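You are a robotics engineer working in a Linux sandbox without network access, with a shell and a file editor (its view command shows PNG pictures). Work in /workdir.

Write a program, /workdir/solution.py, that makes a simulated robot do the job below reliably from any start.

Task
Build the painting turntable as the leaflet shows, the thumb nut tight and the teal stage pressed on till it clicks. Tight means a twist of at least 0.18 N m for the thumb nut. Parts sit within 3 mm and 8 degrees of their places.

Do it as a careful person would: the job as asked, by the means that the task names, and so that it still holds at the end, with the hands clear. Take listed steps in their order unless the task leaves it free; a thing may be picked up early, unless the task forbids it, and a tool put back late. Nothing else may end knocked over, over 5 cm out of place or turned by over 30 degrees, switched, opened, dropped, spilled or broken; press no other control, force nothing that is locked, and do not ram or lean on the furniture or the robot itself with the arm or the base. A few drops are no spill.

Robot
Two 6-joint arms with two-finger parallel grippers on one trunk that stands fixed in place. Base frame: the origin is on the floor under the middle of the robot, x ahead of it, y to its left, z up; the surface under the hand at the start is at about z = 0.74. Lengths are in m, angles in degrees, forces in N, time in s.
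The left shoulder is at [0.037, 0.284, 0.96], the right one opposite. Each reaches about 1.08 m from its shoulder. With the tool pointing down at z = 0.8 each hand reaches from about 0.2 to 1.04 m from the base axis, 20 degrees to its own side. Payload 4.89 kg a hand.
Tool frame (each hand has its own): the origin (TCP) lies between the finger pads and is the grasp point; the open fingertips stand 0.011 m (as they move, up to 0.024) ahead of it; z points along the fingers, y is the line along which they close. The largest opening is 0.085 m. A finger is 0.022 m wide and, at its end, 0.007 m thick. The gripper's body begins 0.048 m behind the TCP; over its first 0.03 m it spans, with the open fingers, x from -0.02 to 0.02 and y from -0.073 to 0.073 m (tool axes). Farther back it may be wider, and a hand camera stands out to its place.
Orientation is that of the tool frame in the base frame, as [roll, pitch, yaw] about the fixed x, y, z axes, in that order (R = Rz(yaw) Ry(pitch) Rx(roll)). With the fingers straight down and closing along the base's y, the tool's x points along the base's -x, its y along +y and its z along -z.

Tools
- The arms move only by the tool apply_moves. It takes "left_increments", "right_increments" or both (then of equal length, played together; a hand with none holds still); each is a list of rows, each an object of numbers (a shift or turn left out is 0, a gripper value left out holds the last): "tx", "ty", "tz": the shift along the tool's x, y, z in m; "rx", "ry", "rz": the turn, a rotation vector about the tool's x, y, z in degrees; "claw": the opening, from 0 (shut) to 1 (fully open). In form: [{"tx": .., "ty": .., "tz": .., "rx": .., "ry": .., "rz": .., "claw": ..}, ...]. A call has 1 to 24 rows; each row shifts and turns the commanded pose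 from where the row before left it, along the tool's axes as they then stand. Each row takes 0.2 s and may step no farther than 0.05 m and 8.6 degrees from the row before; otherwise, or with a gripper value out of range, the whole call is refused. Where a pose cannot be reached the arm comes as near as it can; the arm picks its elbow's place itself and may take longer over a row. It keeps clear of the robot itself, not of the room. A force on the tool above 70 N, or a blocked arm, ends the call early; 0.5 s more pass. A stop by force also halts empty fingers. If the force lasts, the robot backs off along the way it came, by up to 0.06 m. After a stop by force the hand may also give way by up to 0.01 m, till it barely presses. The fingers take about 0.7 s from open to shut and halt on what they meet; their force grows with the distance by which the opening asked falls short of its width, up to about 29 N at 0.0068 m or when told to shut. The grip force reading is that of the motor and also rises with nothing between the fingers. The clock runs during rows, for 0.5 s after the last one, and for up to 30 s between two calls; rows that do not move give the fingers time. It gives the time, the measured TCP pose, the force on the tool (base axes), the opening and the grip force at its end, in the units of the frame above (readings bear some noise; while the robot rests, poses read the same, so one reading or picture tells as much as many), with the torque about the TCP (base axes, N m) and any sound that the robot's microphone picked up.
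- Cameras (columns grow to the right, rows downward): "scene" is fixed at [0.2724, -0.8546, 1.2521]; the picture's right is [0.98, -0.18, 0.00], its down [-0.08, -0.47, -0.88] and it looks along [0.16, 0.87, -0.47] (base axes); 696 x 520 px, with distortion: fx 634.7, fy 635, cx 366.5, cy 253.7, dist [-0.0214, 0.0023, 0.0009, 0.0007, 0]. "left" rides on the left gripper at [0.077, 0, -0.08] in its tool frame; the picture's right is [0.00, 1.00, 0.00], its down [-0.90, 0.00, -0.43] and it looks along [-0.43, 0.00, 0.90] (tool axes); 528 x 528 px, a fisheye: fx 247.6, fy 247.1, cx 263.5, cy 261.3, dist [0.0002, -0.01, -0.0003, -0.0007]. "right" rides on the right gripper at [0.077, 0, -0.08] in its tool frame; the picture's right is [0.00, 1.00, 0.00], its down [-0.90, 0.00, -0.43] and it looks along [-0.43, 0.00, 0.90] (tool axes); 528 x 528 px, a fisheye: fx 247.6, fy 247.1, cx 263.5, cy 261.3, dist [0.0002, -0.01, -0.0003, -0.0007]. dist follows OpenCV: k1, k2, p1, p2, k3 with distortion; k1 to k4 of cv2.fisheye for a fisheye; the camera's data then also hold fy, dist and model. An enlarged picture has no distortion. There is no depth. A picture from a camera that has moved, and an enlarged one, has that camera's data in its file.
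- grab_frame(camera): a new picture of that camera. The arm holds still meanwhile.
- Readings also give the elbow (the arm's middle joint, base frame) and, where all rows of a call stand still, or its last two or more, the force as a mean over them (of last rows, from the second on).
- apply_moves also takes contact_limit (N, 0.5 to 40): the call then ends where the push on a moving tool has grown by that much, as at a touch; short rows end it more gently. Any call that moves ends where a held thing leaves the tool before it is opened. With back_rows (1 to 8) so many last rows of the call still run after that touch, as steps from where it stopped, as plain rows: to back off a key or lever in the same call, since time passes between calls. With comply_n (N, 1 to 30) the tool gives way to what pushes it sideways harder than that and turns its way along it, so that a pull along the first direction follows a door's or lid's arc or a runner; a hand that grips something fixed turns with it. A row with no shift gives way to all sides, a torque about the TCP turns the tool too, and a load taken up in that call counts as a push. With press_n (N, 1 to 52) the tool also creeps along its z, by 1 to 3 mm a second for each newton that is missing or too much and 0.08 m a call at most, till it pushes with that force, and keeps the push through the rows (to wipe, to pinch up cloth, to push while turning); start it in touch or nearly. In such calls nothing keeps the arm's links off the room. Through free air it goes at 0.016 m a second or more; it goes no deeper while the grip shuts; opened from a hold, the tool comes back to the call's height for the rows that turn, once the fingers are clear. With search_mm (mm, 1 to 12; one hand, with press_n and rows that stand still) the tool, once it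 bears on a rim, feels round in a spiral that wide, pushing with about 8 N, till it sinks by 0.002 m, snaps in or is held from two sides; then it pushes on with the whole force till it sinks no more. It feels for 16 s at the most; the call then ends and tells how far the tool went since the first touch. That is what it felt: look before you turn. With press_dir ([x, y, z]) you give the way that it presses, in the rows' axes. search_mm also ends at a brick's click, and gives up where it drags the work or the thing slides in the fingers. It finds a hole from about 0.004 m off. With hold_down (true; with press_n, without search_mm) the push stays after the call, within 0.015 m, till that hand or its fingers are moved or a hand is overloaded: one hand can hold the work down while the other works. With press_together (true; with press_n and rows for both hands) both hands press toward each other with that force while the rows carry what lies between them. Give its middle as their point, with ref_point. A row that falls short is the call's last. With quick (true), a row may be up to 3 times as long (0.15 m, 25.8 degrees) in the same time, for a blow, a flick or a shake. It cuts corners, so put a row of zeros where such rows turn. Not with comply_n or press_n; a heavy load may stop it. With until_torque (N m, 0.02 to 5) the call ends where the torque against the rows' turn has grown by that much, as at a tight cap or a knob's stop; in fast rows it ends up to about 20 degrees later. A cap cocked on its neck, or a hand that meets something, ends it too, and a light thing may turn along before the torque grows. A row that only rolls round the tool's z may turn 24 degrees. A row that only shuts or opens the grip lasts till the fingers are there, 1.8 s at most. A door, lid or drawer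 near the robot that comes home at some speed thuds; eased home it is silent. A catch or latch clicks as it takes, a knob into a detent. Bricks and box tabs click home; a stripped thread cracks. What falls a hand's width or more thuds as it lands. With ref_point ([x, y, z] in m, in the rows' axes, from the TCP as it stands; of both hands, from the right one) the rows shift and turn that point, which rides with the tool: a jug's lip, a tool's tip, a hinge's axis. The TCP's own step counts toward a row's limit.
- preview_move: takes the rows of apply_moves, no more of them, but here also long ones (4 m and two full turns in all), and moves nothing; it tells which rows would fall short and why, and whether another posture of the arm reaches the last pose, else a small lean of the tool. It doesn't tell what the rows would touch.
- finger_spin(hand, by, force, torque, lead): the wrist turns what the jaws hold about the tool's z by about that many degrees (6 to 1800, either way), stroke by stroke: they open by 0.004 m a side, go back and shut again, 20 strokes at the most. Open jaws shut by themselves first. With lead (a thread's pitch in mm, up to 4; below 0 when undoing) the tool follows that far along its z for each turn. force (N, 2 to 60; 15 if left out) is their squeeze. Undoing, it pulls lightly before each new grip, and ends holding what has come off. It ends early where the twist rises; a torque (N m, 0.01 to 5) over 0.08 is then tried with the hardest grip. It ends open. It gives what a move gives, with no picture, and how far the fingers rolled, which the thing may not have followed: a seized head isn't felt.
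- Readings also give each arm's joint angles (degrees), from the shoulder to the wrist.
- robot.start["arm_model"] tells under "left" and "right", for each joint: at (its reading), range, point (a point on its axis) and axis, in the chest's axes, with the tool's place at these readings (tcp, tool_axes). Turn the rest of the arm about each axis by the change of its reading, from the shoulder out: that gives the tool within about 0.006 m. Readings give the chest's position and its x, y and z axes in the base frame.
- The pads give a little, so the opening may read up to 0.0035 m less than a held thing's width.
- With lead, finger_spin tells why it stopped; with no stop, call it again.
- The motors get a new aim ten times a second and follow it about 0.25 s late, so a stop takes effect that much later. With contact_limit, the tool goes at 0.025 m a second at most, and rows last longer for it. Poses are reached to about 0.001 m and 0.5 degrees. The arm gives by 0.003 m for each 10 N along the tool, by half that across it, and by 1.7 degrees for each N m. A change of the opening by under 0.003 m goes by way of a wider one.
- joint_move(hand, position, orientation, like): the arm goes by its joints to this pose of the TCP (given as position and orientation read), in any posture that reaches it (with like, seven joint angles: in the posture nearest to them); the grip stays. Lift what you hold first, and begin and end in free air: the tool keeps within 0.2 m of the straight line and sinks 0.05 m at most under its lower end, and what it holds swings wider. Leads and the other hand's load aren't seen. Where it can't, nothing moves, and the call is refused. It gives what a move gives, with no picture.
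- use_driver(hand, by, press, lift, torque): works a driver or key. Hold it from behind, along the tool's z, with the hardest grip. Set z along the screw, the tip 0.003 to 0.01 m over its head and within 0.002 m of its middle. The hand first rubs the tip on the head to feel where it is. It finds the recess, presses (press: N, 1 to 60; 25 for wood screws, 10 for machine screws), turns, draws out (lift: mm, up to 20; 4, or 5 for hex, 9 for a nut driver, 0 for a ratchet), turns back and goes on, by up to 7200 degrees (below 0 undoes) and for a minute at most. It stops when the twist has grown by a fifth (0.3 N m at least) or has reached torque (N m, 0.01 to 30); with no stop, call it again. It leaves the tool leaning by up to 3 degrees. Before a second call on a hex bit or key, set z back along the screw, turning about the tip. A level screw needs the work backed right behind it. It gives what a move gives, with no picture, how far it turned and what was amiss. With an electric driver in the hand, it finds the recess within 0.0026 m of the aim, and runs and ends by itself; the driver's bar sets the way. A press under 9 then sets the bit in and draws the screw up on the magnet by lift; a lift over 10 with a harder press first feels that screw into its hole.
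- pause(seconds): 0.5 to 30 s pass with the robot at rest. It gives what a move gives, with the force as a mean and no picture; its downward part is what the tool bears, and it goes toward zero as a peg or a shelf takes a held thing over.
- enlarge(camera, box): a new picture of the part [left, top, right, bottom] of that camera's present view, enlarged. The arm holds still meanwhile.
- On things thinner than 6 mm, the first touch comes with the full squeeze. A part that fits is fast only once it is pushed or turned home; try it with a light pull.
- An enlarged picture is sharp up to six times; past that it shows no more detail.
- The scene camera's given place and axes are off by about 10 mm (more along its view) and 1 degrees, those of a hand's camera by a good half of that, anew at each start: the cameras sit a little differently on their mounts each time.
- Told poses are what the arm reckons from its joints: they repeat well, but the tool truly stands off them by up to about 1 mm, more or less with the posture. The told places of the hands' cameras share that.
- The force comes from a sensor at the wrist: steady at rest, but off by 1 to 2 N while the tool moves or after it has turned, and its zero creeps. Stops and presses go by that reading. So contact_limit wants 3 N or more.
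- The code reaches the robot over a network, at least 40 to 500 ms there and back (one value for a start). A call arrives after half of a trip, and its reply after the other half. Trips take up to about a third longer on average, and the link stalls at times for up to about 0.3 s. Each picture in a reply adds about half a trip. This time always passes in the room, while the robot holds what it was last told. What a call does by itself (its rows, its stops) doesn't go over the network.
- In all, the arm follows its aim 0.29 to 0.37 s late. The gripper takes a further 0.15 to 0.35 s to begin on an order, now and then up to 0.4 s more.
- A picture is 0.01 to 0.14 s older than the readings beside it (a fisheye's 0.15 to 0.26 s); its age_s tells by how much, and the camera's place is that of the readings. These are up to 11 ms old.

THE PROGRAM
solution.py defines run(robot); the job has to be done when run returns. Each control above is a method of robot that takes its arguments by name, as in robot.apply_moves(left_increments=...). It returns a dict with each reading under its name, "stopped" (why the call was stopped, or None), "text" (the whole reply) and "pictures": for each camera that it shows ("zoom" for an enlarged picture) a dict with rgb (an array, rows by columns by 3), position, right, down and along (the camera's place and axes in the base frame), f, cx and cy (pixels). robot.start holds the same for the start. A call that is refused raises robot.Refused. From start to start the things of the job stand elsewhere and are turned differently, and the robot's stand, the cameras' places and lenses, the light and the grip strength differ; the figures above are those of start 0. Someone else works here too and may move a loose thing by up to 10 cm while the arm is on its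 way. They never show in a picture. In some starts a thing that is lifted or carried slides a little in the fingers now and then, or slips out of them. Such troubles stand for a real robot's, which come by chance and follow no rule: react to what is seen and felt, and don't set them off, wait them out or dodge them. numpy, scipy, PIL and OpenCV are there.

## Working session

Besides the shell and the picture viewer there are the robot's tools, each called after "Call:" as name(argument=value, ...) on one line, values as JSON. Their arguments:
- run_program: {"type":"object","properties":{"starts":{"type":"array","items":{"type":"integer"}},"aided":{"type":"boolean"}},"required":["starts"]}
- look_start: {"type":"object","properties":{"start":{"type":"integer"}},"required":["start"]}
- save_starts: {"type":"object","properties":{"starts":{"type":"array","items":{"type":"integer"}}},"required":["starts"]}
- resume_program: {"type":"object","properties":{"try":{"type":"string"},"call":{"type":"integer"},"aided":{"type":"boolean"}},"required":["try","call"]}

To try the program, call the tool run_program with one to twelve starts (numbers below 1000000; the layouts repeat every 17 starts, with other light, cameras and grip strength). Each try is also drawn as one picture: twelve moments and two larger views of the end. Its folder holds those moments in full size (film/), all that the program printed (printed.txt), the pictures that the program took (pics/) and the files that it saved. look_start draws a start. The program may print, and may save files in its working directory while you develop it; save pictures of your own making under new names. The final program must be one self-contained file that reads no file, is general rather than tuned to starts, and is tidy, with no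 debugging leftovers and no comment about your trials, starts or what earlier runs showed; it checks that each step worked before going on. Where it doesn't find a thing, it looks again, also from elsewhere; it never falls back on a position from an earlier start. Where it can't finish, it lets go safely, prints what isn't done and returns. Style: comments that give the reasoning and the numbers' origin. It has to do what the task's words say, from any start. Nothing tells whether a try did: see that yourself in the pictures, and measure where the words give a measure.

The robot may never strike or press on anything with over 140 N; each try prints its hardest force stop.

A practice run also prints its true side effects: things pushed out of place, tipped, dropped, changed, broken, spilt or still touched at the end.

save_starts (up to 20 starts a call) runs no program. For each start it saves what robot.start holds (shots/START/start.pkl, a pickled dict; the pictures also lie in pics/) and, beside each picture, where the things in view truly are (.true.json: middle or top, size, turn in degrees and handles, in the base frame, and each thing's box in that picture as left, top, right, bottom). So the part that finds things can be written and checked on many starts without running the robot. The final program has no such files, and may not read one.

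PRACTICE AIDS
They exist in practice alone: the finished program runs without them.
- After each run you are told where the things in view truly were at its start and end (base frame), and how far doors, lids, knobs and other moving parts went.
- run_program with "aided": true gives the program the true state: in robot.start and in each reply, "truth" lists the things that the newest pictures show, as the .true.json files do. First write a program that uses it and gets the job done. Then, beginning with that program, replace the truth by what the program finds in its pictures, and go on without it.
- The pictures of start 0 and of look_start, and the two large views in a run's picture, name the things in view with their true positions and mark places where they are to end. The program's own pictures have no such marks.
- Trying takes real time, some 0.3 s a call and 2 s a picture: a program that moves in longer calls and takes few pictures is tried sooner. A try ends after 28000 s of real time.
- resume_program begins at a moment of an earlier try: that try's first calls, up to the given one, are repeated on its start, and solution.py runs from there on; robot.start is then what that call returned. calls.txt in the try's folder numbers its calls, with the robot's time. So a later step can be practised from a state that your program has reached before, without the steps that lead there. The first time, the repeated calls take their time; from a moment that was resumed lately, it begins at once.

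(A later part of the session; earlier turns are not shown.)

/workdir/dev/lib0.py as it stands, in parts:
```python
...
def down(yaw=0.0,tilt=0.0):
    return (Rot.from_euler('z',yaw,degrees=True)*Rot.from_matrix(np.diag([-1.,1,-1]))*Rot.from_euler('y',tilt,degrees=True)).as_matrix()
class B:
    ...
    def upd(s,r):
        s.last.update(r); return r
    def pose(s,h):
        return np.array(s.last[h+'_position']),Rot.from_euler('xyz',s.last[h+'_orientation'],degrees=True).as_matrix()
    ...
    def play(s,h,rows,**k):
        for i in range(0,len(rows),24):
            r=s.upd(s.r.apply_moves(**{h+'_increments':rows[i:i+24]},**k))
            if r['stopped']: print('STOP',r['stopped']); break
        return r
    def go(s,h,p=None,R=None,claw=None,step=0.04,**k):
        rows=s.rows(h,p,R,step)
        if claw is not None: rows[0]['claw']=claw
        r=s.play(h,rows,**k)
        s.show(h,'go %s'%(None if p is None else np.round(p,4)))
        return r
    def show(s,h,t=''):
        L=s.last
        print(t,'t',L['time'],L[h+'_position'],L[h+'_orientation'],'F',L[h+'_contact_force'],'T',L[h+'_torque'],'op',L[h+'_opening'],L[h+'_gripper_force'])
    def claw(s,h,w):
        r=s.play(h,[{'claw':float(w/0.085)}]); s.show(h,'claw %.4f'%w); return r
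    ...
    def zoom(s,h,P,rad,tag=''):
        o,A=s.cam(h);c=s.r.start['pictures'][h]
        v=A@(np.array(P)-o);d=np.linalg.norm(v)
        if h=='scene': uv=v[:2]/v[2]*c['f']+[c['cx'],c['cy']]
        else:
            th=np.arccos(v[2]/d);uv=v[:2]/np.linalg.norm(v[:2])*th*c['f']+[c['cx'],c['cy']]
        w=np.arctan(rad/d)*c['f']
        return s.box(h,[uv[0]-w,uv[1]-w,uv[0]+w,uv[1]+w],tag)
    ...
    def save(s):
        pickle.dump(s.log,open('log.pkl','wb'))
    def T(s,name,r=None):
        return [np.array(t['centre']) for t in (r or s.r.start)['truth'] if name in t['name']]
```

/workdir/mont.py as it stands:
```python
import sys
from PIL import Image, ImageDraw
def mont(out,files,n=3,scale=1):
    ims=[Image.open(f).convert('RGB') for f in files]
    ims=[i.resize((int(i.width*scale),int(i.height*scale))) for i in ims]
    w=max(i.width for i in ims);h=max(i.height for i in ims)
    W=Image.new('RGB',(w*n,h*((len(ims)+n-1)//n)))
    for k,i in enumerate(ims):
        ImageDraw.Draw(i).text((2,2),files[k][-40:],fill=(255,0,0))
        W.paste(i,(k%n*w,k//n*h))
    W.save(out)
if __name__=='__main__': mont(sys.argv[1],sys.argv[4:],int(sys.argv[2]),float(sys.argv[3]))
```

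Call:
look_start(start=1)

```text
time: 0.0
left_position: [0.5473, 0.226, 1.0202]
left_orientation: [180.0, 0.0, 179.8]
left_contact_force: [0.0, 0.0, 0.0]
left_torque: [0.0, 0.0, 0.0]
left_opening: 0.0853
left_gripper_force: 0.0
left_joint angles: [6.9, 4.7, 0.0, 103.4, 108.0, 90.0, 6.8]
left_elbow: [0.0939, 0.409, 1.384]
right_position: [0.5338, -0.1703, 1.0281]
right_orientation: [180.0, 0.0, -180.0]
right_contact_force: [0.0, 0.0, 0.0]
right_torque: [0.0, 0.0, 0.0]
right_opening: 0.0853
right_gripper_force: 0.1
right_joint angles: [13.3, 5.8, 0.0, 100.8, 106.7, 90.0, 13.3]
right_elbow: [0.1, -0.403, 1.383]
chest position: [0.0001, 0.0002, 0.9601]
chest axes: [[1.0, 0.0, 0.0], [0.0, 1.0, 0.0], [0.0, 0.0, 1.0]]
pictures: runs/004_start1/pics/000_scene.png, runs/004_start1/pics/000_right.png, runs/004_start1/pics/000_left.png
```

View /workdir/runs/003_start14/film.png

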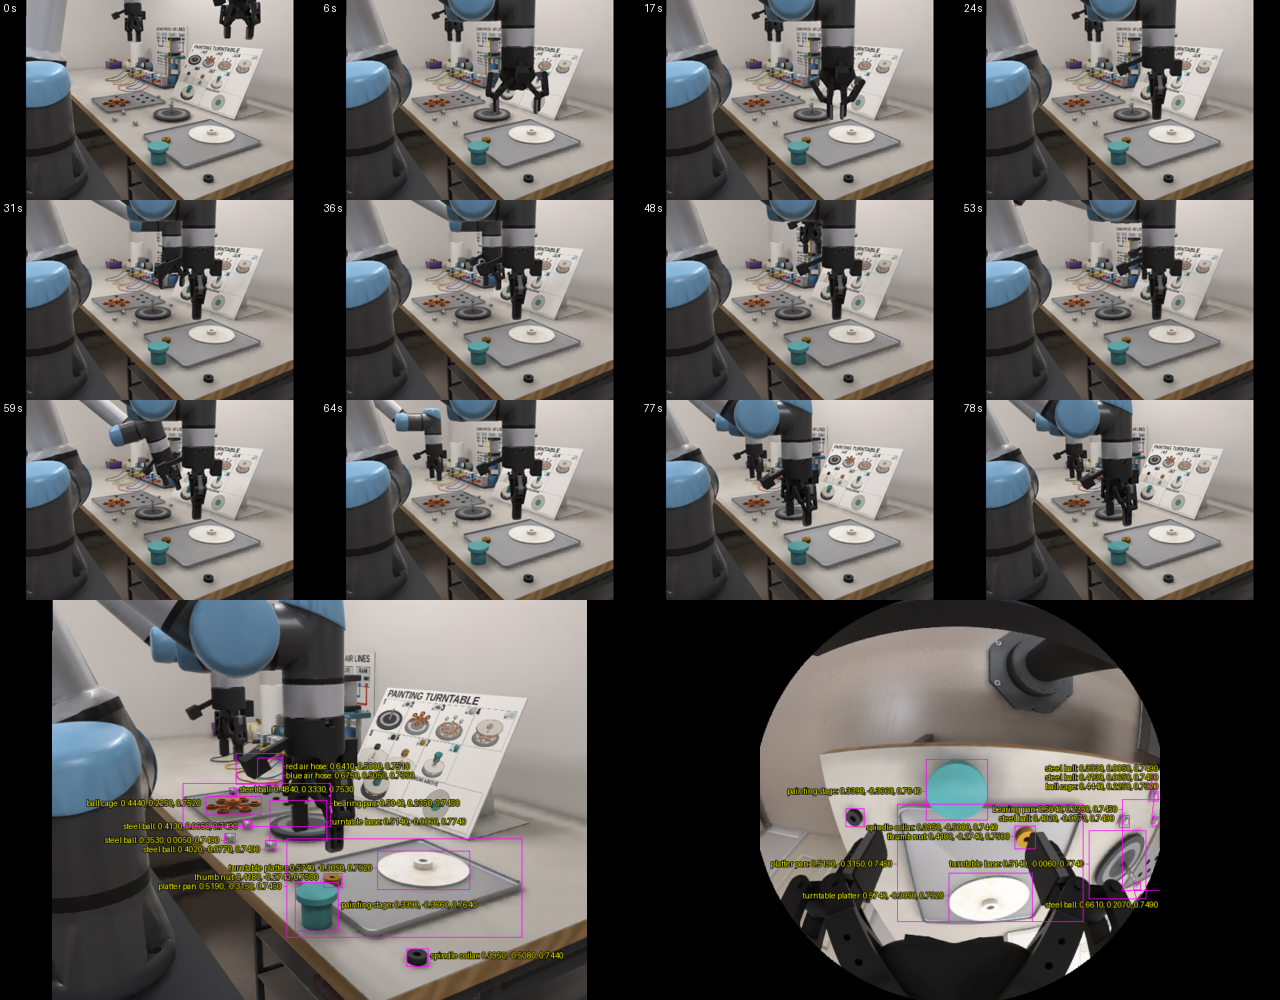

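```bash
cd /workdir; cat >> dev/lib0.py <<'E'
    def fine(s,h,p,R,n=3,tol=0.0003):
        for i in range(n):
            s.go(h,p,R,step=0.02)
            if np.linalg.norm(s.pose(h)[0]-p)<tol: break
    def extra(s,r):
        print('   >>',r['stopped'],[l for l in r['text'].split('\n') if not l.startswith(('left_','right_','chest','time'))])
    def tru(s,r,name):
        print('   TRUE',[(t['centre'],t['tilt'],t['yaw'],t['foot_top_z']) for t in r['truth'] if name in t['name']])
def tip(w): return 0.0245-0.05715+np.sqrt(0.05715**2-(w/2-0.005)**2)
E
cat dev/lib0.py - > solution.py <<'E'
def run(robot):
    b=B(robot)
    base=b.T('base')[0]
    b.go('left',[0.45,0.35,0.95],down(0))
    for h in('right','left'):
        b.go(h,[*base[:2],0.9],down(0))
        r=b.zoom(h,[*base[:2],.754],0.16,'wide'); base=b.T('base',r)[0]; top=np.array([*base[:2],0.7545])
        for z,yaw in [(1.0,70),(.87,70),(.87,-70),(.87,0)]:
            b.go(h,[base[0],base[1],z],down(yaw))
            r=b.zoom(h,top,0.08,'cal')
        b.go(h,[0.5,-0.15,0.87],down(0))
        for w in ((0.085,0.056,0.03,0.019) if h=='left' else (0.03,)):
            b.go(h,[0.5,-0.15,0.775],down(0),claw=w/.085)
            b.claw(h,w)
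            r=b.go(h,[0.5,-0.15,0.74+tip(w)+.003],down(0))
            r=b.go(h,[0.5,-0.15,0.74+tip(w)-.004],down(0),step=0.0005,contact_limit=3); b.extra(r)
            print('TIP',w,b.pose(h)[0][2]-.74,tip(w))
            b.go(h,[0.5,-0.15,0.775],down(0))
        b.go(h,[0.5,-0.15,0.9],down(0),claw=1)
        if h=='right': b.go(h,[0.45,-0.42,0.95],down(0))
    h='left'
    c=b.T('cage')[0]
    b.go(h,[*c[:2],0.87],down(0))
    r=b.zoom(h,c,.08,'cage'); c=b.T('cage',r)[0]
    zg=.744+.0075+tip(.03)
    b.go(h,[*c[:2],zg+.02],down(0),claw=.042/.085)
    b.fine(h,[*c[:2],zg],down(0))
    b.zoom(h,c,.08,'cage_pre')
    r=b.claw(h,0);b.extra(r)
    b.zoom(h,c,.08,'cage_grip')
    b.go(h,[*c[:2],zg+.085],down(0),step=.02)
    b.go(h,[*base[:2],zg+.085],down(0))
    b.fine(h,[*base[:2],zg+.072],down(0))
    r=b.zoom(h,[*base[:2],.82],.08,'cage_over');b.tru(r,'cage');b.tru(r,'base')
    r=b.zoom(h,[*base[:2],.82],.025,'cage_over2')
    r=b.go(h,[*base[:2],zg+.006],down(0),step=.004,contact_limit=5);b.extra(r)
    r=b.zoom('scene',top,.08,'cage_on');b.tru(r,'cage');b.tru(r,'base')
    b.claw(h,.042)
    b.go(h,[*base[:2],.87],down(0),claw=.042/.085)
    b.claw(h,.085)
    r=b.zoom(h,top,.08,'cage_done');b.tru(r,'cage');b.tru(r,'base')
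    b.save()
E
```

```text
(no output)
```

Call:
run_program(starts=[14], aided=true)

```text
start 14: the program ran to its end; ended at 98 s after 73 calls; force stops 1, the hardest at 70 N; side effects: none; picture: runs/005_start14/film.png
truly, at the start (base frame, m): turntable base middle [0.571, -0.062, 0.774], turned -4.0 degrees; ball cage middle [0.444, 0.225, 0.752], turned -78.0 degrees; steel ball middle [0.637, 0.05, 0.749], turned -82.0 degrees; steel ball middle [0.661, 0.207, 0.749], turned 16.0 degrees; steel ball middle [0.413, 0.065, 0.749], turned 164.0 degrees; steel ball middle [0.353, 0.005, 0.749], turned -12.0 degrees; steel ball middle [0.484, 0.333, 0.753], turned -147.0 degrees; steel ball middle [0.402, -0.077, 0.749], turned 120.0 degrees; turntable platter middle [0.574, -0.305, 0.752], turned -90.0 degrees; spindle collar middle [0.395, -0.508, 0.744], turned 174.0 degrees; thumb nut middle [0.418, -0.274, 0.75], turned -147.0 degrees; painting stage middle [0.339, -0.366, 0.764], turned 162.0 degrees; bearing pan middle [0.504, 0.235, 0.745], turned -90.0 degrees; platter pan middle [0.519, -0.315, 0.745], turned -90.0 degrees; red hose plug middle [0.771, 0.41, 0.785], turned -90.0 degrees; turntable leaflet middle [0.825, -0.019, 0.873], turned -86.0 degrees
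truly, at the end (base frame, m): turntable base middle [0.571, -0.062, 0.774], turned -4.0 degrees; ball cage middle [0.57, -0.062, 0.762], turned -78.0 degrees; steel ball middle [0.637, 0.05, 0.749], turned -82.0 degrees; steel ball middle [0.661, 0.207, 0.749], turned 16.0 degrees; steel ball middle [0.413, 0.065, 0.749], turned 164.0 degrees; steel ball middle [0.353, 0.005, 0.749], turned -12.0 degrees; steel ball middle [0.484, 0.333, 0.753], turned -147.0 degrees; steel ball middle [0.402, -0.077, 0.749], turned 120.0 degrees; turntable platter middle [0.574, -0.305, 0.752], turned -90.0 degrees; spindle collar middle [0.395, -0.508, 0.744], turned 174.0 degrees; thumb nut middle [0.418, -0.274, 0.75], turned -147.0 degrees; painting stage middle [0.339, -0.366, 0.764], turned 162.0 degrees; platter pan middle [0.519, -0.315, 0.745], turned -90.0 degrees; turntable leaflet middle [0.825, -0.019, 0.873], turned -86.0 degrees; bearing pan middle [0.504, 0.235, 0.745], turned -90.0 degrees; plunger pan middle [0.669, -0.275, 0.52], turned -90.0 degrees
744] [-179.8, -0.1, -179.9] F [1.0, 0.2, -0.1] T [-0.03, 0.14, -0.01] op 0.0421 0.1
claw 0.0000 t 79.3 [0.444, 0.2252, 0.7745] [-179.8, -0.1, -179.9] F [0.8, 0.1, 1.2] T [0.0, 0.13, -0.02] op 0.0291 34.6
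   >> None ["left joints allow a turn about the tool's z of: [180.0, -160.0]", 'stops so far: 1, the hardest at 70 N']
go [0.444  0.225  0.8601] t 81.1 [0.4437, 0.2251, 0.8605] [180.0, 0.2, -179.9] F [1.0, -0.1, -0.2] T [0.01, 0.13, -0.03] op 0.0291 34.3
go [ 0.571  -0.062   0.8601] t 84.2 [0.5715, -0.0618, 0.8593] [179.8, -0.2, -179.9] F [0.7, -0.3, 0.0] T [0.05, 0.1, -0.02] op 0.0291 34.8
go [ 0.571  -0.062   0.8471] t 86.0 [0.5706, -0.0624, 0.8459] [-179.9, 0.3, -179.9] F [0.9, -0.2, -0.1] T [0.03, 0.13, -0.02] op 0.0291 34.7
go [ 0.571  -0.062   0.8471] t 86.9 [0.5706, -0.0624, 0.8478] [179.8, -0.2, 179.6] F [0.6, -0.3, -0.1] T [0.03, 0.08, -0.01] op 0.0291 34.7
go [ 0.571  -0.062   0.8471] t 87.9 [0.5722, -0.0621, 0.8473] [-180.0, 0.1, -179.9] F [1.2, -0.5, 0.6] T [0.04, 0.16, -0.01] op 0.0291 35.0
   TRUE [([0.572, -0.062, 0.825], 0, -78.0, [0.816, 0.834])]
   TRUE [([0.571, -0.062, 0.774], 0, -4.0, [0.74, 0.809])]
STOP stopped in row 17 (left hand): the force on the tool changed by as much as was asked; the commanded pose now lies on the row's line, as far along as the tool got
go [ 0.571  -0.062   0.7811] t 92.6 [0.5702, -0.0625, 0.7848] [-179.9, 0.0, -179.9] F [0.1, 0.2, 0.7] T [0.03, -0.02, 0.01] op 0.0291 35.1
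   >> stopped in row 17 (left hand): the force on the tool changed by as much as was asked; the commanded pose now lies on the row's line, as far along as the tool got ["left joints allow a turn about the tool's z of: [200.0, -140.0]", 'stops so far: 1, the hardest at 70 N', "stopped in row 17 (left hand): the force on the tool changed by as much as was asked; the commanded pose now lies on the row's line, as far along as the tool got"]
   TRUE [([0.57, -0.062, 0.763], 0, -78.0, [0.754, 0.771])]
   TRUE [([0.571, -0.062, 0.774], 0, -4.0, [0.74, 0.809])]
claw 0.0420 t 94.0 [0.5702, -0.0625, 0.7849] [-179.9, 0.0, -179.9] F [-0.6, -0.3, 0.5] T [0.07, -0.07, 0.01] op 0.0424 0.1
go [ 0.571 -0.062  0.87 ] t 95.3 [0.5709, -0.0616, 0.8708] [-179.8, 0.1, -179.9] F [0.5, 0.2, -0.6] T [0.0, 0.07, 0.0] op 0.0424 0.0
claw 0.0850 t 97.4 [0.5709, -0.0616, 0.8703] [-179.8, 0.0, -179.9] F [-0.4, 0.2, 0.4] T [0.0, -0.04, 0.0] op 0.0848 0.0
   TRUE [([0.57, -0.062, 0.762], 0, -78.0, [0.754, 0.771])]
   TRUE [([0.571, -0.062, 0.774], 0, -4.0, [0.74, 0.809])]
```

```bash
cd /workdir; cut -c1-400 runs/005*/printed.txt | head -85;  cd runs/005*; F=(pics/*zoom.png); python3 ../../mont.py ../../m1.png 4 0.75 ${F[@]:10:7}
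```

```text
go [0.45 0.35 0.95] t 2.0 [0.45, 0.3494, 0.9507] [-179.9, 0.2, 180.0] F [0.2, -0.1, 0.0] T [0.02, 0.03, 0.02] op 0.0853 0.0
go [ 0.571 -0.062  0.9  ] t 4.5 [0.5709, -0.062, 0.8998] [-179.8, 0.0, 180.0] F [0.5, 0.2, 0.0] T [-0.01, 0.02, -0.04] op 0.0853 0.1
go [ 0.571 -0.062  1.   ] t 7.1 [0.5706, -0.0626, 0.9993] [179.9, -0.1, -109.8] F [0.3, 0.5, 1.2] T [-0.01, 0.01, 0.08] op 0.0853 0.0
go [ 0.571 -0.062  0.87 ] t 8.8 [0.5718, -0.0611, 0.8706] [179.9, 0.3, -110.0] F [0.2, 0.9, 1.7] T [-0.04, 0.0, 0.06] op 0.0853 0.1
go [ 0.571 -0.062  0.87 ] t 13.2 [0.571, -0.0622, 0.8705] [180.0, 0.2, 109.8] F [-0.3, 0.4, -1.5] T [-0.1, -0.01, -0.07] op 0.0853 0.0
go [ 0.571 -0.062  0.87 ] t 15.9 [0.5706, -0.0623, 0.8694] [179.9, -0.1, -179.9] F [0.0, 0.1, -0.4] T [-0.02, -0.01, -0.02] op 0.0853 0.0
go [ 0.5  -0.15  0.87] t 17.3 [0.4998, -0.1506, 0.8698] [179.7, 0.1, 180.0] F [0.0, 0.4, -0.2] T [-0.07, 0.0, -0.02] op 0.0853 0.1
go [ 0.5   -0.15   0.775] t 19.2 [0.4992, -0.1496, 0.775] [-179.8, 0.1, -180.0] F [0.1, 0.0, 0.5] T [0.0, -0.01, 0.0] op 0.0299 0.1
claw 0.0300 t 20.1 [0.4992, -0.1496, 0.7751] [-179.8, 0.1, -180.0] F [0.0, 0.3, 0.4] T [-0.04, -0.02, -0.01] op 0.0299 0.2
go [ 0.5    -0.15    0.7666] t 21.0 [0.5001, -0.15, 0.7665] [-179.8, 0.1, -180.0] F [0.1, 0.0, 0.2] T [0.0, 0.01, -0.02] op 0.0299 0.1
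STOP stopped in row 10 (right hand): the force on the tool changed by as much as was asked; the commanded pose now lies on the row's line, as far along as the tool got
go [ 0.5    -0.15    0.7596] t 23.5 [0.5003, -0.1499, 0.7633] [-180.0, -0.3, -180.0] F [-0.2, -0.3, 0.4] T [0.01, -0.05, 0.02] op 0.0299 0.6
   >> stopped in row 10 (right hand): the force on the tool changed by as much as was asked; the commanded pose now lies on the row's line, as far along as the tool got ["right joints allow a turn about the tool's z of: [150.0, -190.0]", "stopped in row 10 (right hand): the force on the tool changed by as much as was asked; the commanded pose now lies on the row's line, as far along as the tool go
TIP 0.03 0.023299999999999987 0.023618308131665024
go [ 0.5   -0.15   0.775] t 24.4 [0.5003, -0.1506, 0.7747] [179.9, -0.2, -180.0] F [0.5, 0.0, -0.1] T [0.01, 0.09, -0.02] op 0.0299 0.0
go [ 0.5  -0.15  0.9 ] t 25.9 [0.4989, -0.1502, 0.9009] [179.8, 0.2, -180.0] F [0.4, -0.1, -0.3] T [0.01, 0.05, -0.02] op 0.0853 0.1
go [ 0.45 -0.42  0.95] t 28.0 [0.4492, -0.4192, 0.9498] [179.9, -0.1, 180.0] F [0.2, 0.1, -0.3] T [-0.01, 0.03, 0.01] op 0.0853 0.1
go [ 0.571 -0.062  0.9  ] t 31.1 [0.571, -0.0618, 0.8984] [179.9, 0.0, 180.0] F [-0.4, 0.7, 0.1] T [-0.08, -0.09, -0.02] op 0.0853 0.0
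go [ 0.571 -0.062  1.   ] t 33.7 [0.5708, -0.0614, 1.0011] [180.0, 0.0, -109.9] F [-0.1, 0.3, 0.2] T [-0.03, 0.0, -0.02] op 0.0853 0.0
go [ 0.571 -0.062  0.87 ] t 35.3 [0.5713, -0.0619, 0.8695] [180.0, 0.0, -110.0] F [-0.3, 0.3, 0.2] T [-0.05, -0.02, 0.0] op 0.0853 0.0
go [ 0.571 -0.062  0.87 ] t 39.7 [0.5712, -0.0621, 0.8698] [-179.8, 0.0, 110.0] F [0.5, -0.4, -0.8] T [0.08, 0.01, 0.01] op 0.0853 0.0
go [ 0.571 -0.062  0.87 ] t 42.4 [0.5712, -0.0622, 0.8698] [-179.9, 0.1, -180.0] F [0.6, 0.3, 0.3] T [-0.04, 0.06, -0.02] op 0.0853 0.0
go [ 0.5  -0.15  0.87] t 43.8 [0.4998, -0.1505, 0.87] [179.9, 0.2, 179.9] F [-0.6, 0.8, 0.1] T [-0.11, -0.11, -0.03] op 0.0853 0.0
go [ 0.5   -0.15   0.775] t 45.1 [0.4997, -0.15, 0.7747] [180.0, 0.1, 179.9] F [0.2, 0.2, 0.1] T [-0.01, 0.02, -0.02] op 0.0853 0.1
claw 0.0850 t 46.0 [0.4998, -0.1498, 0.7751] [180.0, 0.1, 179.9] F [0.4, 0.3, -0.1] T [0.0, 0.06, 0.0] op 0.0853 0.1
STOP stopped in row 1 (left hand): the force on the tool passed its limit at 70 N (the readings are from after the stop); the commanded pose is now the measured one
go [ 0.5    -0.15    0.7535] t 47.0 [0.5001, -0.1493, 0.7648] [179.6, 0.2, 179.9] F [-0.8, -1.4, 1.3] T [0.19, -0.07, 0.0] op 0.0853 0.2
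STOP stopped in row 4 (left hand): the force on the tool changed by as much as was asked; the commanded pose now lies on the row's line, as far along as the tool got
go [ 0.5    -0.15    0.7465] t 48.5 [0.5, -0.1492, 0.7649] [179.6, 0.1, 179.9] F [-0.2, -0.4, 0.6] T [0.03, -0.02, 0.01] op 0.0853 0.1
   >> stopped in row 4 (left hand): the force on the tool changed by as much as was asked; the commanded pose now lies on the row's line, as far along as the tool got ["left joints allow a turn about the tool's z of: [210.0, -130.0]", 'stops so far: 1, the hardest at 70 N', "stopped in row 4 (left hand): the force on the tool changed by as much as was asked; the commanded pose now lies on the row'
TIP 0.085 0.024900000000000033 0.01047623911263304
go [ 0.5   -0.15   0.775] t 49.4 [0.4995, -0.15, 0.7747] [-179.9, -0.1, 179.9] F [-0.1, 0.8, -0.1] T [-0.12, 0.0, 0.0] op 0.0853 0.1
go [ 0.5   -0.15   0.775] t 50.9 [0.5008, -0.1496, 0.7749] [-179.9, -0.1, 179.9] F [-0.3, 0.5, 0.0] T [-0.1, -0.05, 0.01] op 0.0564 0.0
claw 0.0560 t 51.8 [0.5008, -0.1496, 0.7749] [-179.9, -0.1, 179.9] F [-0.1, 0.6, 0.1] T [-0.1, -0.02, 0.01] op 0.0564 0.0
go [ 0.5    -0.15    0.7627] t 53.0 [0.4992, -0.1501, 0.7651] [-179.8, 0.2, -179.7] F [-0.7, 2.8, 5.2] T [-0.36, 0.06, -0.04] op 0.0564 0.1
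STOP stopped in row 3 (left hand): the force on the tool changed by as much as was asked; the commanded pose now lies on the row's line, as far along as the tool got
go [ 0.5    -0.15    0.7557] t 54.2 [0.4991, -0.1505, 0.7651] [-179.7, 0.1, -179.8] F [-0.2, -0.5, 0.2] T [0.07, 0.01, 0.0] op 0.0564 0.0
   >> stopped in row 3 (left hand): the force on the tool changed by as much as was asked; the commanded pose now lies on the row's line, as far along as the tool got ["left joints allow a turn about the tool's z of: [210.0, -130.0]", 'stops so far: 1, the hardest at 70 N', "stopped in row 3 (left hand): the force on the tool changed by as much as was asked; the commanded pose now lies on the row'
TIP 0.056 0.02510000000000001 0.019667516187219743
go [ 0.5   -0.15   0.775] t 55.1 [0.5004, -0.1503, 0.7742] [179.6, -0.1, -179.8] F [-0.6, -1.2, -0.1] T [0.19, -0.08, -0.01] op 0.0564 0.2
go [ 0.5   -0.15   0.775] t 56.6 [0.4996, -0.1496, 0.7761] [-179.8, 0.1, 179.7] F [0.0, -0.6, -0.4] T [0.08, 0.0, 0.0] op 0.0304 0.1
claw 0.0300 t 57.5 [0.4996, -0.1496, 0.776] [-179.8, 0.1, 179.7] F [0.1, -0.3, -0.4] T [0.03, 0.01, 0.0] op 0.0304 0.0
go [ 0.5    -0.15    0.7666] t 58.4 [0.5011, -0.1497, 0.7667] [180.0, -0.3, -179.7] F [-0.3, -1.2, -0.1] T [0.16, -0.05, 0.0] op 0.0304 0.0
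STOP stopped in row 7 (left hand): the force on the tool changed by as much as was asked; the commanded pose now lies on the row's line, as far along as the tool got
go [ 0.5    -0.15    0.7596] t 60.4 [0.5005, -0.1507, 0.7642] [180.0, -0.2, -179.8] F [-0.1, 1.0, 1.6] T [-0.15, 0.11, 0.0] op 0.0304 0.0
   >> stopped in row 7 (left hand): the force on the tool changed by as much as was asked; the commanded pose now lies on the row's line, as far along as the tool got ["left joints allow a turn about the tool's z of: [210.0, -130.0]", 'stops so far: 1, the hardest at 70 N', "stopped in row 7 (left hand): the force on the tool changed by as much as was asked; the commanded pose now lies on the row'
TIP 0.03 0.0242 0.023618308131665024
go [ 0.5   -0.15   0.775] t 61.3 [0.4997, -0.1489, 0.7747] [179.8, 0.5, 179.6] F [0.0, 0.5, -0.6] T [-0.07, 0.02, -0.02] op 0.0304 0.2
go [ 0.5   -0.15   0.775] t 62.8 [0.4998, -0.1504, 0.7749] [-180.0, -0.2, -179.9] F [-0.1, 0.7, -0.4] T [-0.12, 0.0, -0.03] op 0.0192 0.0
claw 0.0190 t 63.7 [0.4998, -0.1504, 0.7749] [-180.0, -0.2, -179.9] F [-0.3, 0.7, -0.5] T [-0.13, -0.04, -0.03] op 0.0192 0.0
go [ 0.5    -0.15    0.7673] t 64.6 [0.5001, -0.1506, 0.7677] [-180.0, -0.2, -179.9] F [-0.7, 0.9, -0.3] T [-0.12, -0.09, 0.01] op 0.0192 0.1
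STOP stopped in row 11 (left hand): the force on the tool changed by as much as was asked; the commanded pose now lies on the row's line, as far along as the tool got
go [ 0.5    -0.15    0.7603] t 67.4 [0.5002, -0.1505, 0.7646] [-180.0, -0.1, -179.9] F [0.9, -0.9, -0.1] T [0.12, 0.12, -0.01] op 0.0192 0.1
   >> stopped in row 11 (left hand): the force on the tool changed by as much as was asked; the commanded pose now lies on the row's line, as far along as the tool got ["left joints allow a turn about the tool's z of: [210.0, -130.0]", 'stops so far: 1, the hardest at 70 N', "stopped in row 11 (left hand): the force on the tool changed by as much as was asked; the commanded pose now lies on the ro
TIP 0.019 0.024599999999999955 0.024322559184224823
go [ 0.5   -0.15   0.775] t 68.3 [0.4995, -0.149, 0.7751] [-179.7, 0.3, 179.6] F [0.8, 0.1, 0.0] T [-0.03, 0.1, -0.01] op 0.0192 0.1
go [ 0.5  -0.15  0.9 ] t 69.8 [0.5003, -0.1509, 0.8997] [179.6, 0.0, -179.8] F [1.0, -0.3, -0.9] T [0.03, 0.14, -0.01] op 0.0853 0.1
go [0.444 0.225 0.87 ] t 72.5 [0.4439, 0.2249, 0.8686] [-179.7, -0.2, -179.9] F [0.8, -0.4, 0.1] T [0.05, 0.08, -0.02] op 0.0853 0.2
go [0.444  0.225  0.7951] t 74.3 [0.4438, 0.2254, 0.7954] [179.8, 0.2, -179.9] F [0.9, -0.5, 0.0] T [0.08, 0.13, 0.0] op 0.0421 0.0
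go [0.444  0.225  0.7751] t 75.4 [0.4447, 0.2245, 0.7754] [-179.8, -0.1, 179.6] F [0.7, -0.4, 0.6] T [0.06, 0.08, 0.0] op 0.0421 0.0
go [0.444  0.225  0.7751] t 76.3 [0.4438, 0.225, 0.7755] [179.8, 0.1, -179.9] F [0.8, -0.4, 0.7] T [0.03, 0.1, 0.0] op 0.0421 0.1
go [0.444  0.225  0.7751] t 77.2 [0.4439, 0.2252, 0.7744] [-179.8, -0.1, -179.9] F [1.0, 0.2, -0.1] T [-0.03, 0.14, -0.01] op 0.0421 0.1
claw 0.0000 t 79.3 [0.444, 0.2252, 0.7745] [-179.8, -0.1, -179.9] F [0.8, 0.1, 1.2] T [0.0, 0.13, -0.02] op 0.0291 34.6
   >> None ["left joints allow a turn about the tool's z of: [180.0, -160.0]", 'stops so far: 1, the hardest at 70 N']
go [0.444  0.225  0.8601] t 81.1 [0.4437, 0.2251, 0.8605] [180.0, 0.2, -179.9] F [1.0, -0.1, -0.2] T [0.01, 0.13, -0.03] op 0.0291 34.3
go [ 0.571  -0.062   0.8601] t 84.2 [0.5715, -0.0618, 0.8593] [179.8, -0.2, -179.9] F [0.7, -0.3, 0.0] T [0.05, 0.1, -0.02] op 0.0291 34.8
go [ 0.571  -0.062   0.8471] t 86.0 [0.5706, -0.0624, 0.8459] [-179.9, 0.3, -179.9] F [0.9, -0.2, -0.1] T [0.03, 0.13, -0.02] op 0.0291 34.7
go [ 0.571  -0.062   0.8471] t 86.9 [0.5706, -0.0624, 0.8478] [179.8, -0.2, 179.6] F [0.6, -0.3, -0.1] T [0.03, 0.08, -0.01] op 0.0291 34.7
go [ 0.571  -0.062   0.8471] t 87.9 [0.5722, -0.0621, 0.8473] [-180.0, 0.1, -179.9] F [1.2, -0.5, 0.6] T [0.04, 0.16, -0.01] op 0.0291 35.0
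   TRUE [([0.572, -0.062, 0.825], 0, -78.0, [0.816, 0.834])]
   TRUE [([0.571, -0.062, 0.774], 0, -4.0, [0.74, 0.809])]
STOP stopped in row 17 (left hand): the force on the tool changed by as much as was asked; the commanded pose now lies on the row's line, as far along as the tool got
go [ 0.571  -0.062   0.7811] t 92.6 [0.5702, -0.0625, 0.7848] [-179.9, 0.0, -179.9] F [0.1, 0.2, 0.7] T [0.03, -0.02, 0.01] op 0.0291 35.1
   >> stopped in row 17 (left hand): the force on the tool changed by as much as was asked; the commanded pose now lies on the row's line, as far along as the tool got ["left joints allow a turn about the tool's z of: [200.0, -140.0]", 'stops so far: 1, the hardest at 70 N', "stopped in row 17 (left hand): the force on the tool changed by as much as was asked; the commanded pose now lies on the ro
   TRUE [([0.57, -0.062, 0.763], 0, -78.0, [0.754, 0.771])]
   TRUE [([0.571, -0.062, 0.774], 0, -4.0, [0.74, 0.809])]
claw 0.0420 t 94.0 [0.5702, -0.0625, 0.7849] [-179.9, 0.0, -179.9] F [-0.6, -0.3, 0.5] T [0.07, -0.07, 0.01] op 0.0424 0.1
go [ 0.571 -0.062  0.87 ] t 95.3 [0.5709, -0.0616, 0.8708] [-179.8, 0.1, -179.9] F [0.5, 0.2, -0.6] T [0.0, 0.07, 0.0] op 0.0424 0.0
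claw 0.0850 t 97.4 [0.5709, -0.0616, 0.8703] [-179.8, 0.0, -179.9] F [-0.4, 0.2, 0.4] T [0.0, -0.04, 0.0] op 0.0848 0.0
   TRUE [([0.57, -0.062, 0.762], 0, -78.0, [0.754, 0.771])]
   TRUE [([0.571, -0.062, 0.774], 0, -4.0, [0.74, 0.809])]
```

View /workdir/m1.png

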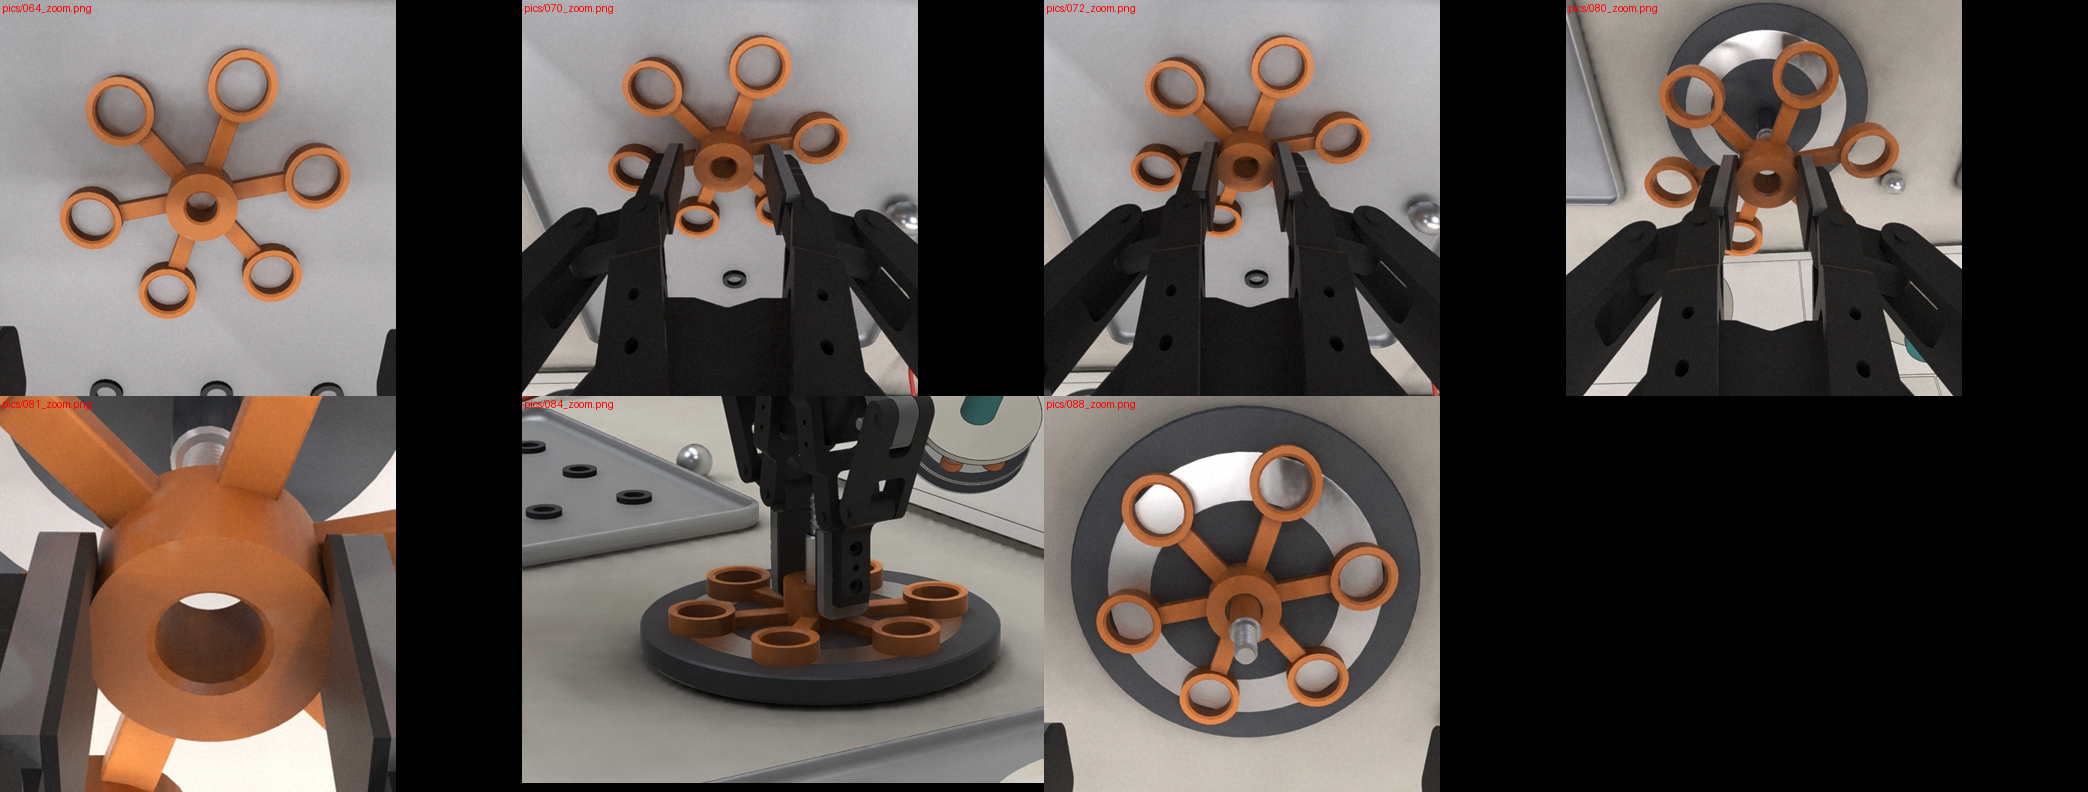

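```bash
cd /workdir; sed -i "s/print('   >>',r\['stopped'\],\[l for l in r\['text'\].split('\\\\n') if not l.startswith(('left_','right_','chest','time'))\])/print('   >>',[l for l in r['text'].split('\\\\n') if not l.startswith(('left','right','chest','time','stops so'))])/; s/if r\['stopped'\]: print('STOP',r\['stopped'\]); break/if r['stopped']: print('STOP',r['stopped'][:70]); break/" dev/lib0.py; cat dev/lib0.py - > solution.py <<'E'
def run(robot):
    b=B(robot); h='left'
    robot.start['pictures']={c:robot.grab_frame(camera=c)['pictures'][c] for c in('left','right','scene')}
    b.upd(robot.pause(seconds=.5))
    r=robot.grab_frame(camera='scene'); robot.start['truth']=r['truth']
    base=b.T('base')[0]; top=np.array([*base[:2],0.7545])
    for tz in [.0001]*5+[.001]*5+[-.004]*5:
        b.play(h,[{'tz':tz}]); b.show(h,'tz %g'%tz)
    for i in range(3):
        r=b.play(h,[{'tz':0}],press_n=2); b.show(h,'press');
    b.extra(r)
    for i,c in enumerate(b.T('steel ball')):
        b.go(h,[*c[:2],0.86],down(0),claw=.034/.085)
        r=b.zoom(h,c,.05,'ball'); c=min(b.T('steel ball',r),key=lambda q:np.linalg.norm(q-c))
        zg=c[2]+.0005-.004+tip(.019)
        b.go(h,[*c[:2],zg+.025],down(0))
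        b.go(h,[*c[:2],zg],down(0),step=.005,contact_limit=5)
        b.claw(h,0.013 if i%2 else 0)
        b.go(h,[*c[:2],.85],down(0),step=.02)
        a=-78+60*i; q=base[:2]+.05*np.array([np.cos(np.radians(a)),np.sin(np.radians(a))])
        yaw=(a+90)%180-90
        b.go(h,[*q,.85],down(yaw))
        r=b.zoom(h,[*q,.78],.1,'ball_over')
        b.go(h,[*q,.795],down(yaw),step=.02)
        r=b.zoom(h,[*q,.77],.035,'ball_low');b.tru(r,'cage')
        r=b.go(h,[*q,.78],down(yaw),step=.002,contact_limit=3)
        if i<2: b.zoom('scene',[*q,.77],.04,'ball_in')
        b.claw(h,.028)
        b.go(h,[*q,.85],down(yaw),step=.02)
    b.go(h,[*base[:2],.87],down(0),claw=1)
    r=b.zoom(h,top,.08,'balls_done');b.tru(r,'cage');b.tru(r,'base');b.tru(r,'steel')
    b.zoom('scene',top,.08,'balls_done_s')
    b.go('left',[0.45,0.35,0.95],down(0))
    b.save()
E
```

```text
(no output)
```

Call:
resume_program(try="005_start14", call=73, aided=true)

```text
start 14: the program ran to its end; ended at 225 s after 107 calls; force stops 1, the hardest at 70 N; side effects: none; picture: runs/006_start14/film.png
truly, at the start (base frame, m): turntable base middle [0.571, -0.062, 0.774], turned -4.0 degrees; ball cage middle [0.444, 0.225, 0.752], turned -78.0 degrees; steel ball middle [0.637, 0.05, 0.749], turned -82.0 degrees; steel ball middle [0.661, 0.207, 0.749], turned 16.0 degrees; steel ball middle [0.413, 0.065, 0.749], turned 164.0 degrees; steel ball middle [0.353, 0.005, 0.749], turned -12.0 degrees; steel ball middle [0.484, 0.333, 0.753], turned -147.0 degrees; steel ball middle [0.402, -0.077, 0.749], turned 120.0 degrees; turntable platter middle [0.574, -0.305, 0.752], turned -90.0 degrees; spindle collar middle [0.395, -0.508, 0.744], turned 174.0 degrees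; thumb nut middle [0.418, -0.274, 0.75], turned -147.0 degrees; painting stage middle [0.339, -0.366, 0.764], turned 162.0 degrees; bearing pan middle [0.504, 0.235, 0.745], turned -90.0 degrees; platter pan middle [0.519, -0.315, 0.745], turned -90.0 degrees; red hose plug middle [0.771, 0.41, 0.785], turned -90.0 degrees; turntable leaflet middle [0.825, -0.019, 0.873], turned -86.0 degrees
truly, at the end (base frame, m): turntable base middle [0.571, -0.062, 0.774], turned -4.0 degrees; ball cage middle [0.571, -0.062, 0.762], turned -78.0 degrees; steel ball middle [0.582, -0.111, 0.763], turned -159.0 degrees; steel ball middle [0.618, -0.078, 0.763], turned -2.0 degrees; steel ball middle [0.609, -0.029, 0.763], turned -152.0 degrees; steel ball middle [0.56, -0.014, 0.763], turned -93.0 degrees; steel ball middle [0.523, -0.047, 0.763], turned -159.0 degrees; steel ball middle [0.535, -0.097, 0.763], turned 163.0 degrees; turntable platter middle [0.574, -0.305, 0.752], turned -90.0 degrees; spindle collar middle [0.395, -0.508, 0.744], turned 174.0 degrees; thumb nut middle [0.418, -0.274, 0.75], turned -147.0 degrees; painting stage middle [0.339, -0.366, 0.764], turned 162.0 degrees; platter pan middle [0.519, -0.315, 0.745], turned -90.0 degrees; bearing pan middle [0.504, 0.235, 0.745], turned -90.0 degrees; red air hose middle [0.641, 0.5, 0.751]; blue air hose middle [0.675, 0.505, 0.755]
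5, 0.01] op 0.0187 34.8
claw 0.0280 t 201.7 [0.5232, -0.0457, 0.7867] [-179.7, -0.4, 162.0] F [0.5, 0.6, 0.2] T [-0.11, 0.09, 0.02] op 0.0281 0.0
go [ 0.5234 -0.0465  0.85  ] t 203.2 [0.5234, -0.0468, 0.8495] [179.9, 0.3, 162.0] F [-0.1, 0.8, -0.2] T [-0.14, -0.02, 0.03] op 0.0281 0.0
go [ 0.402 -0.077  0.86 ] t 204.9 [0.402, -0.0767, 0.8609] [-180.0, -0.2, 179.7] F [0.6, 1.1, 0.4] T [-0.19, 0.09, 0.01] op 0.0341 0.0
go [ 0.402  -0.077   0.7948] t 206.1 [0.4021, -0.0767, 0.7944] [-180.0, 0.0, -179.8] F [-0.1, 0.6, 0.6] T [-0.12, -0.03, 0.02] op 0.0341 0.0
go [ 0.402  -0.077   0.7698] t 207.8 [0.4024, -0.0768, 0.7697] [-179.9, 0.1, -179.8] F [0.3, 0.0, -0.4] T [0.01, 0.04, -0.01] op 0.0341 0.1
claw 0.0130 t 209.7 [0.4024, -0.0768, 0.7697] [-179.9, 0.1, 179.7] F [-0.3, 0.1, 0.2] T [-0.02, -0.05, -0.02] op 0.0187 20.1
go [ 0.402 -0.077  0.85 ] t 211.4 [0.4016, -0.0779, 0.8507] [180.0, -0.2, -179.8] F [1.0, -0.4, -1.0] T [0.06, 0.15, -0.04] op 0.0187 20.0
go [ 0.5338 -0.0955  0.85  ] t 213.3 [0.5345, -0.0951, 0.8505] [-179.7, 0.2, -137.9] F [-0.4, 0.1, 0.6] T [-0.01, -0.02, -0.03] op 0.0187 20.4
go [ 0.5338 -0.0955  0.795 ] t 214.8 [0.5327, -0.0958, 0.7949] [179.8, 0.1, -138.0] F [0.2, 0.7, 0.0] T [-0.07, 0.04, -0.01] op 0.0187 20.6
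   TRUE [([0.571, -0.063, 0.762], 0, -78.0, [0.754, 0.771])]
STOP stopped in row 6 (left hand): the force on the tool changed by as much
go [ 0.5338 -0.0955  0.78  ] t 216.7 [0.5335, -0.0954, 0.7867] [179.8, 0.1, -138.0] F [-1.3, 0.0, 0.0] T [0.03, -0.17, 0.0] op 0.0187 20.5
claw 0.0280 t 218.0 [0.5335, -0.0955, 0.7868] [179.8, 0.1, -138.0] F [-1.2, -0.2, -0.5] T [0.01, -0.17, -0.01] op 0.0283 0.0
go [ 0.5338 -0.0955  0.85  ] t 219.5 [0.5339, -0.0955, 0.8507] [179.9, 0.1, -138.0] F [-0.4, -0.2, -0.8] T [0.01, -0.04, -0.03] op 0.0283 0.1
go [ 0.571 -0.062  0.87 ] t 221.4 [0.5713, -0.0619, 0.8691] [-179.7, -0.1, 179.9] F [0.0, -0.1, -0.8] T [0.01, -0.03, -0.01] op 0.0853 0.1
   TRUE [([0.571, -0.062, 0.762], 0, -78.0, [0.754, 0.771])]
   TRUE [([0.571, -0.062, 0.774], 0, -4.0, [0.74, 0.809])]
   TRUE [([0.582, -0.111, 0.763], 7, -159.0, [0.753, 0.774]), ([0.618, -0.078, 0.763], 1, -2.0, [0.754, 0.773]), ([0.609, -0.029, 0.763], 2, -152.0, [0.754, 0.773]), ([0.56, -0.014, 0.763], 9, -93.0, [0.752, 0.775]), ([0.523, -0.047, 0.763], 9, -159.0, [0.752, 0.775]), ([0.535, -0.097, 0.763], 14, 163.0, [0.751, 0.776])]
go [0.45 0.35 0.95] t 224.6 [0.4489, 0.3497, 0.95] [-179.8, 0.2, 180.0] F [0.4, -0.6, -0.6] T [0.09, 0.04, 0.0] op 0.0853 0.1
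```

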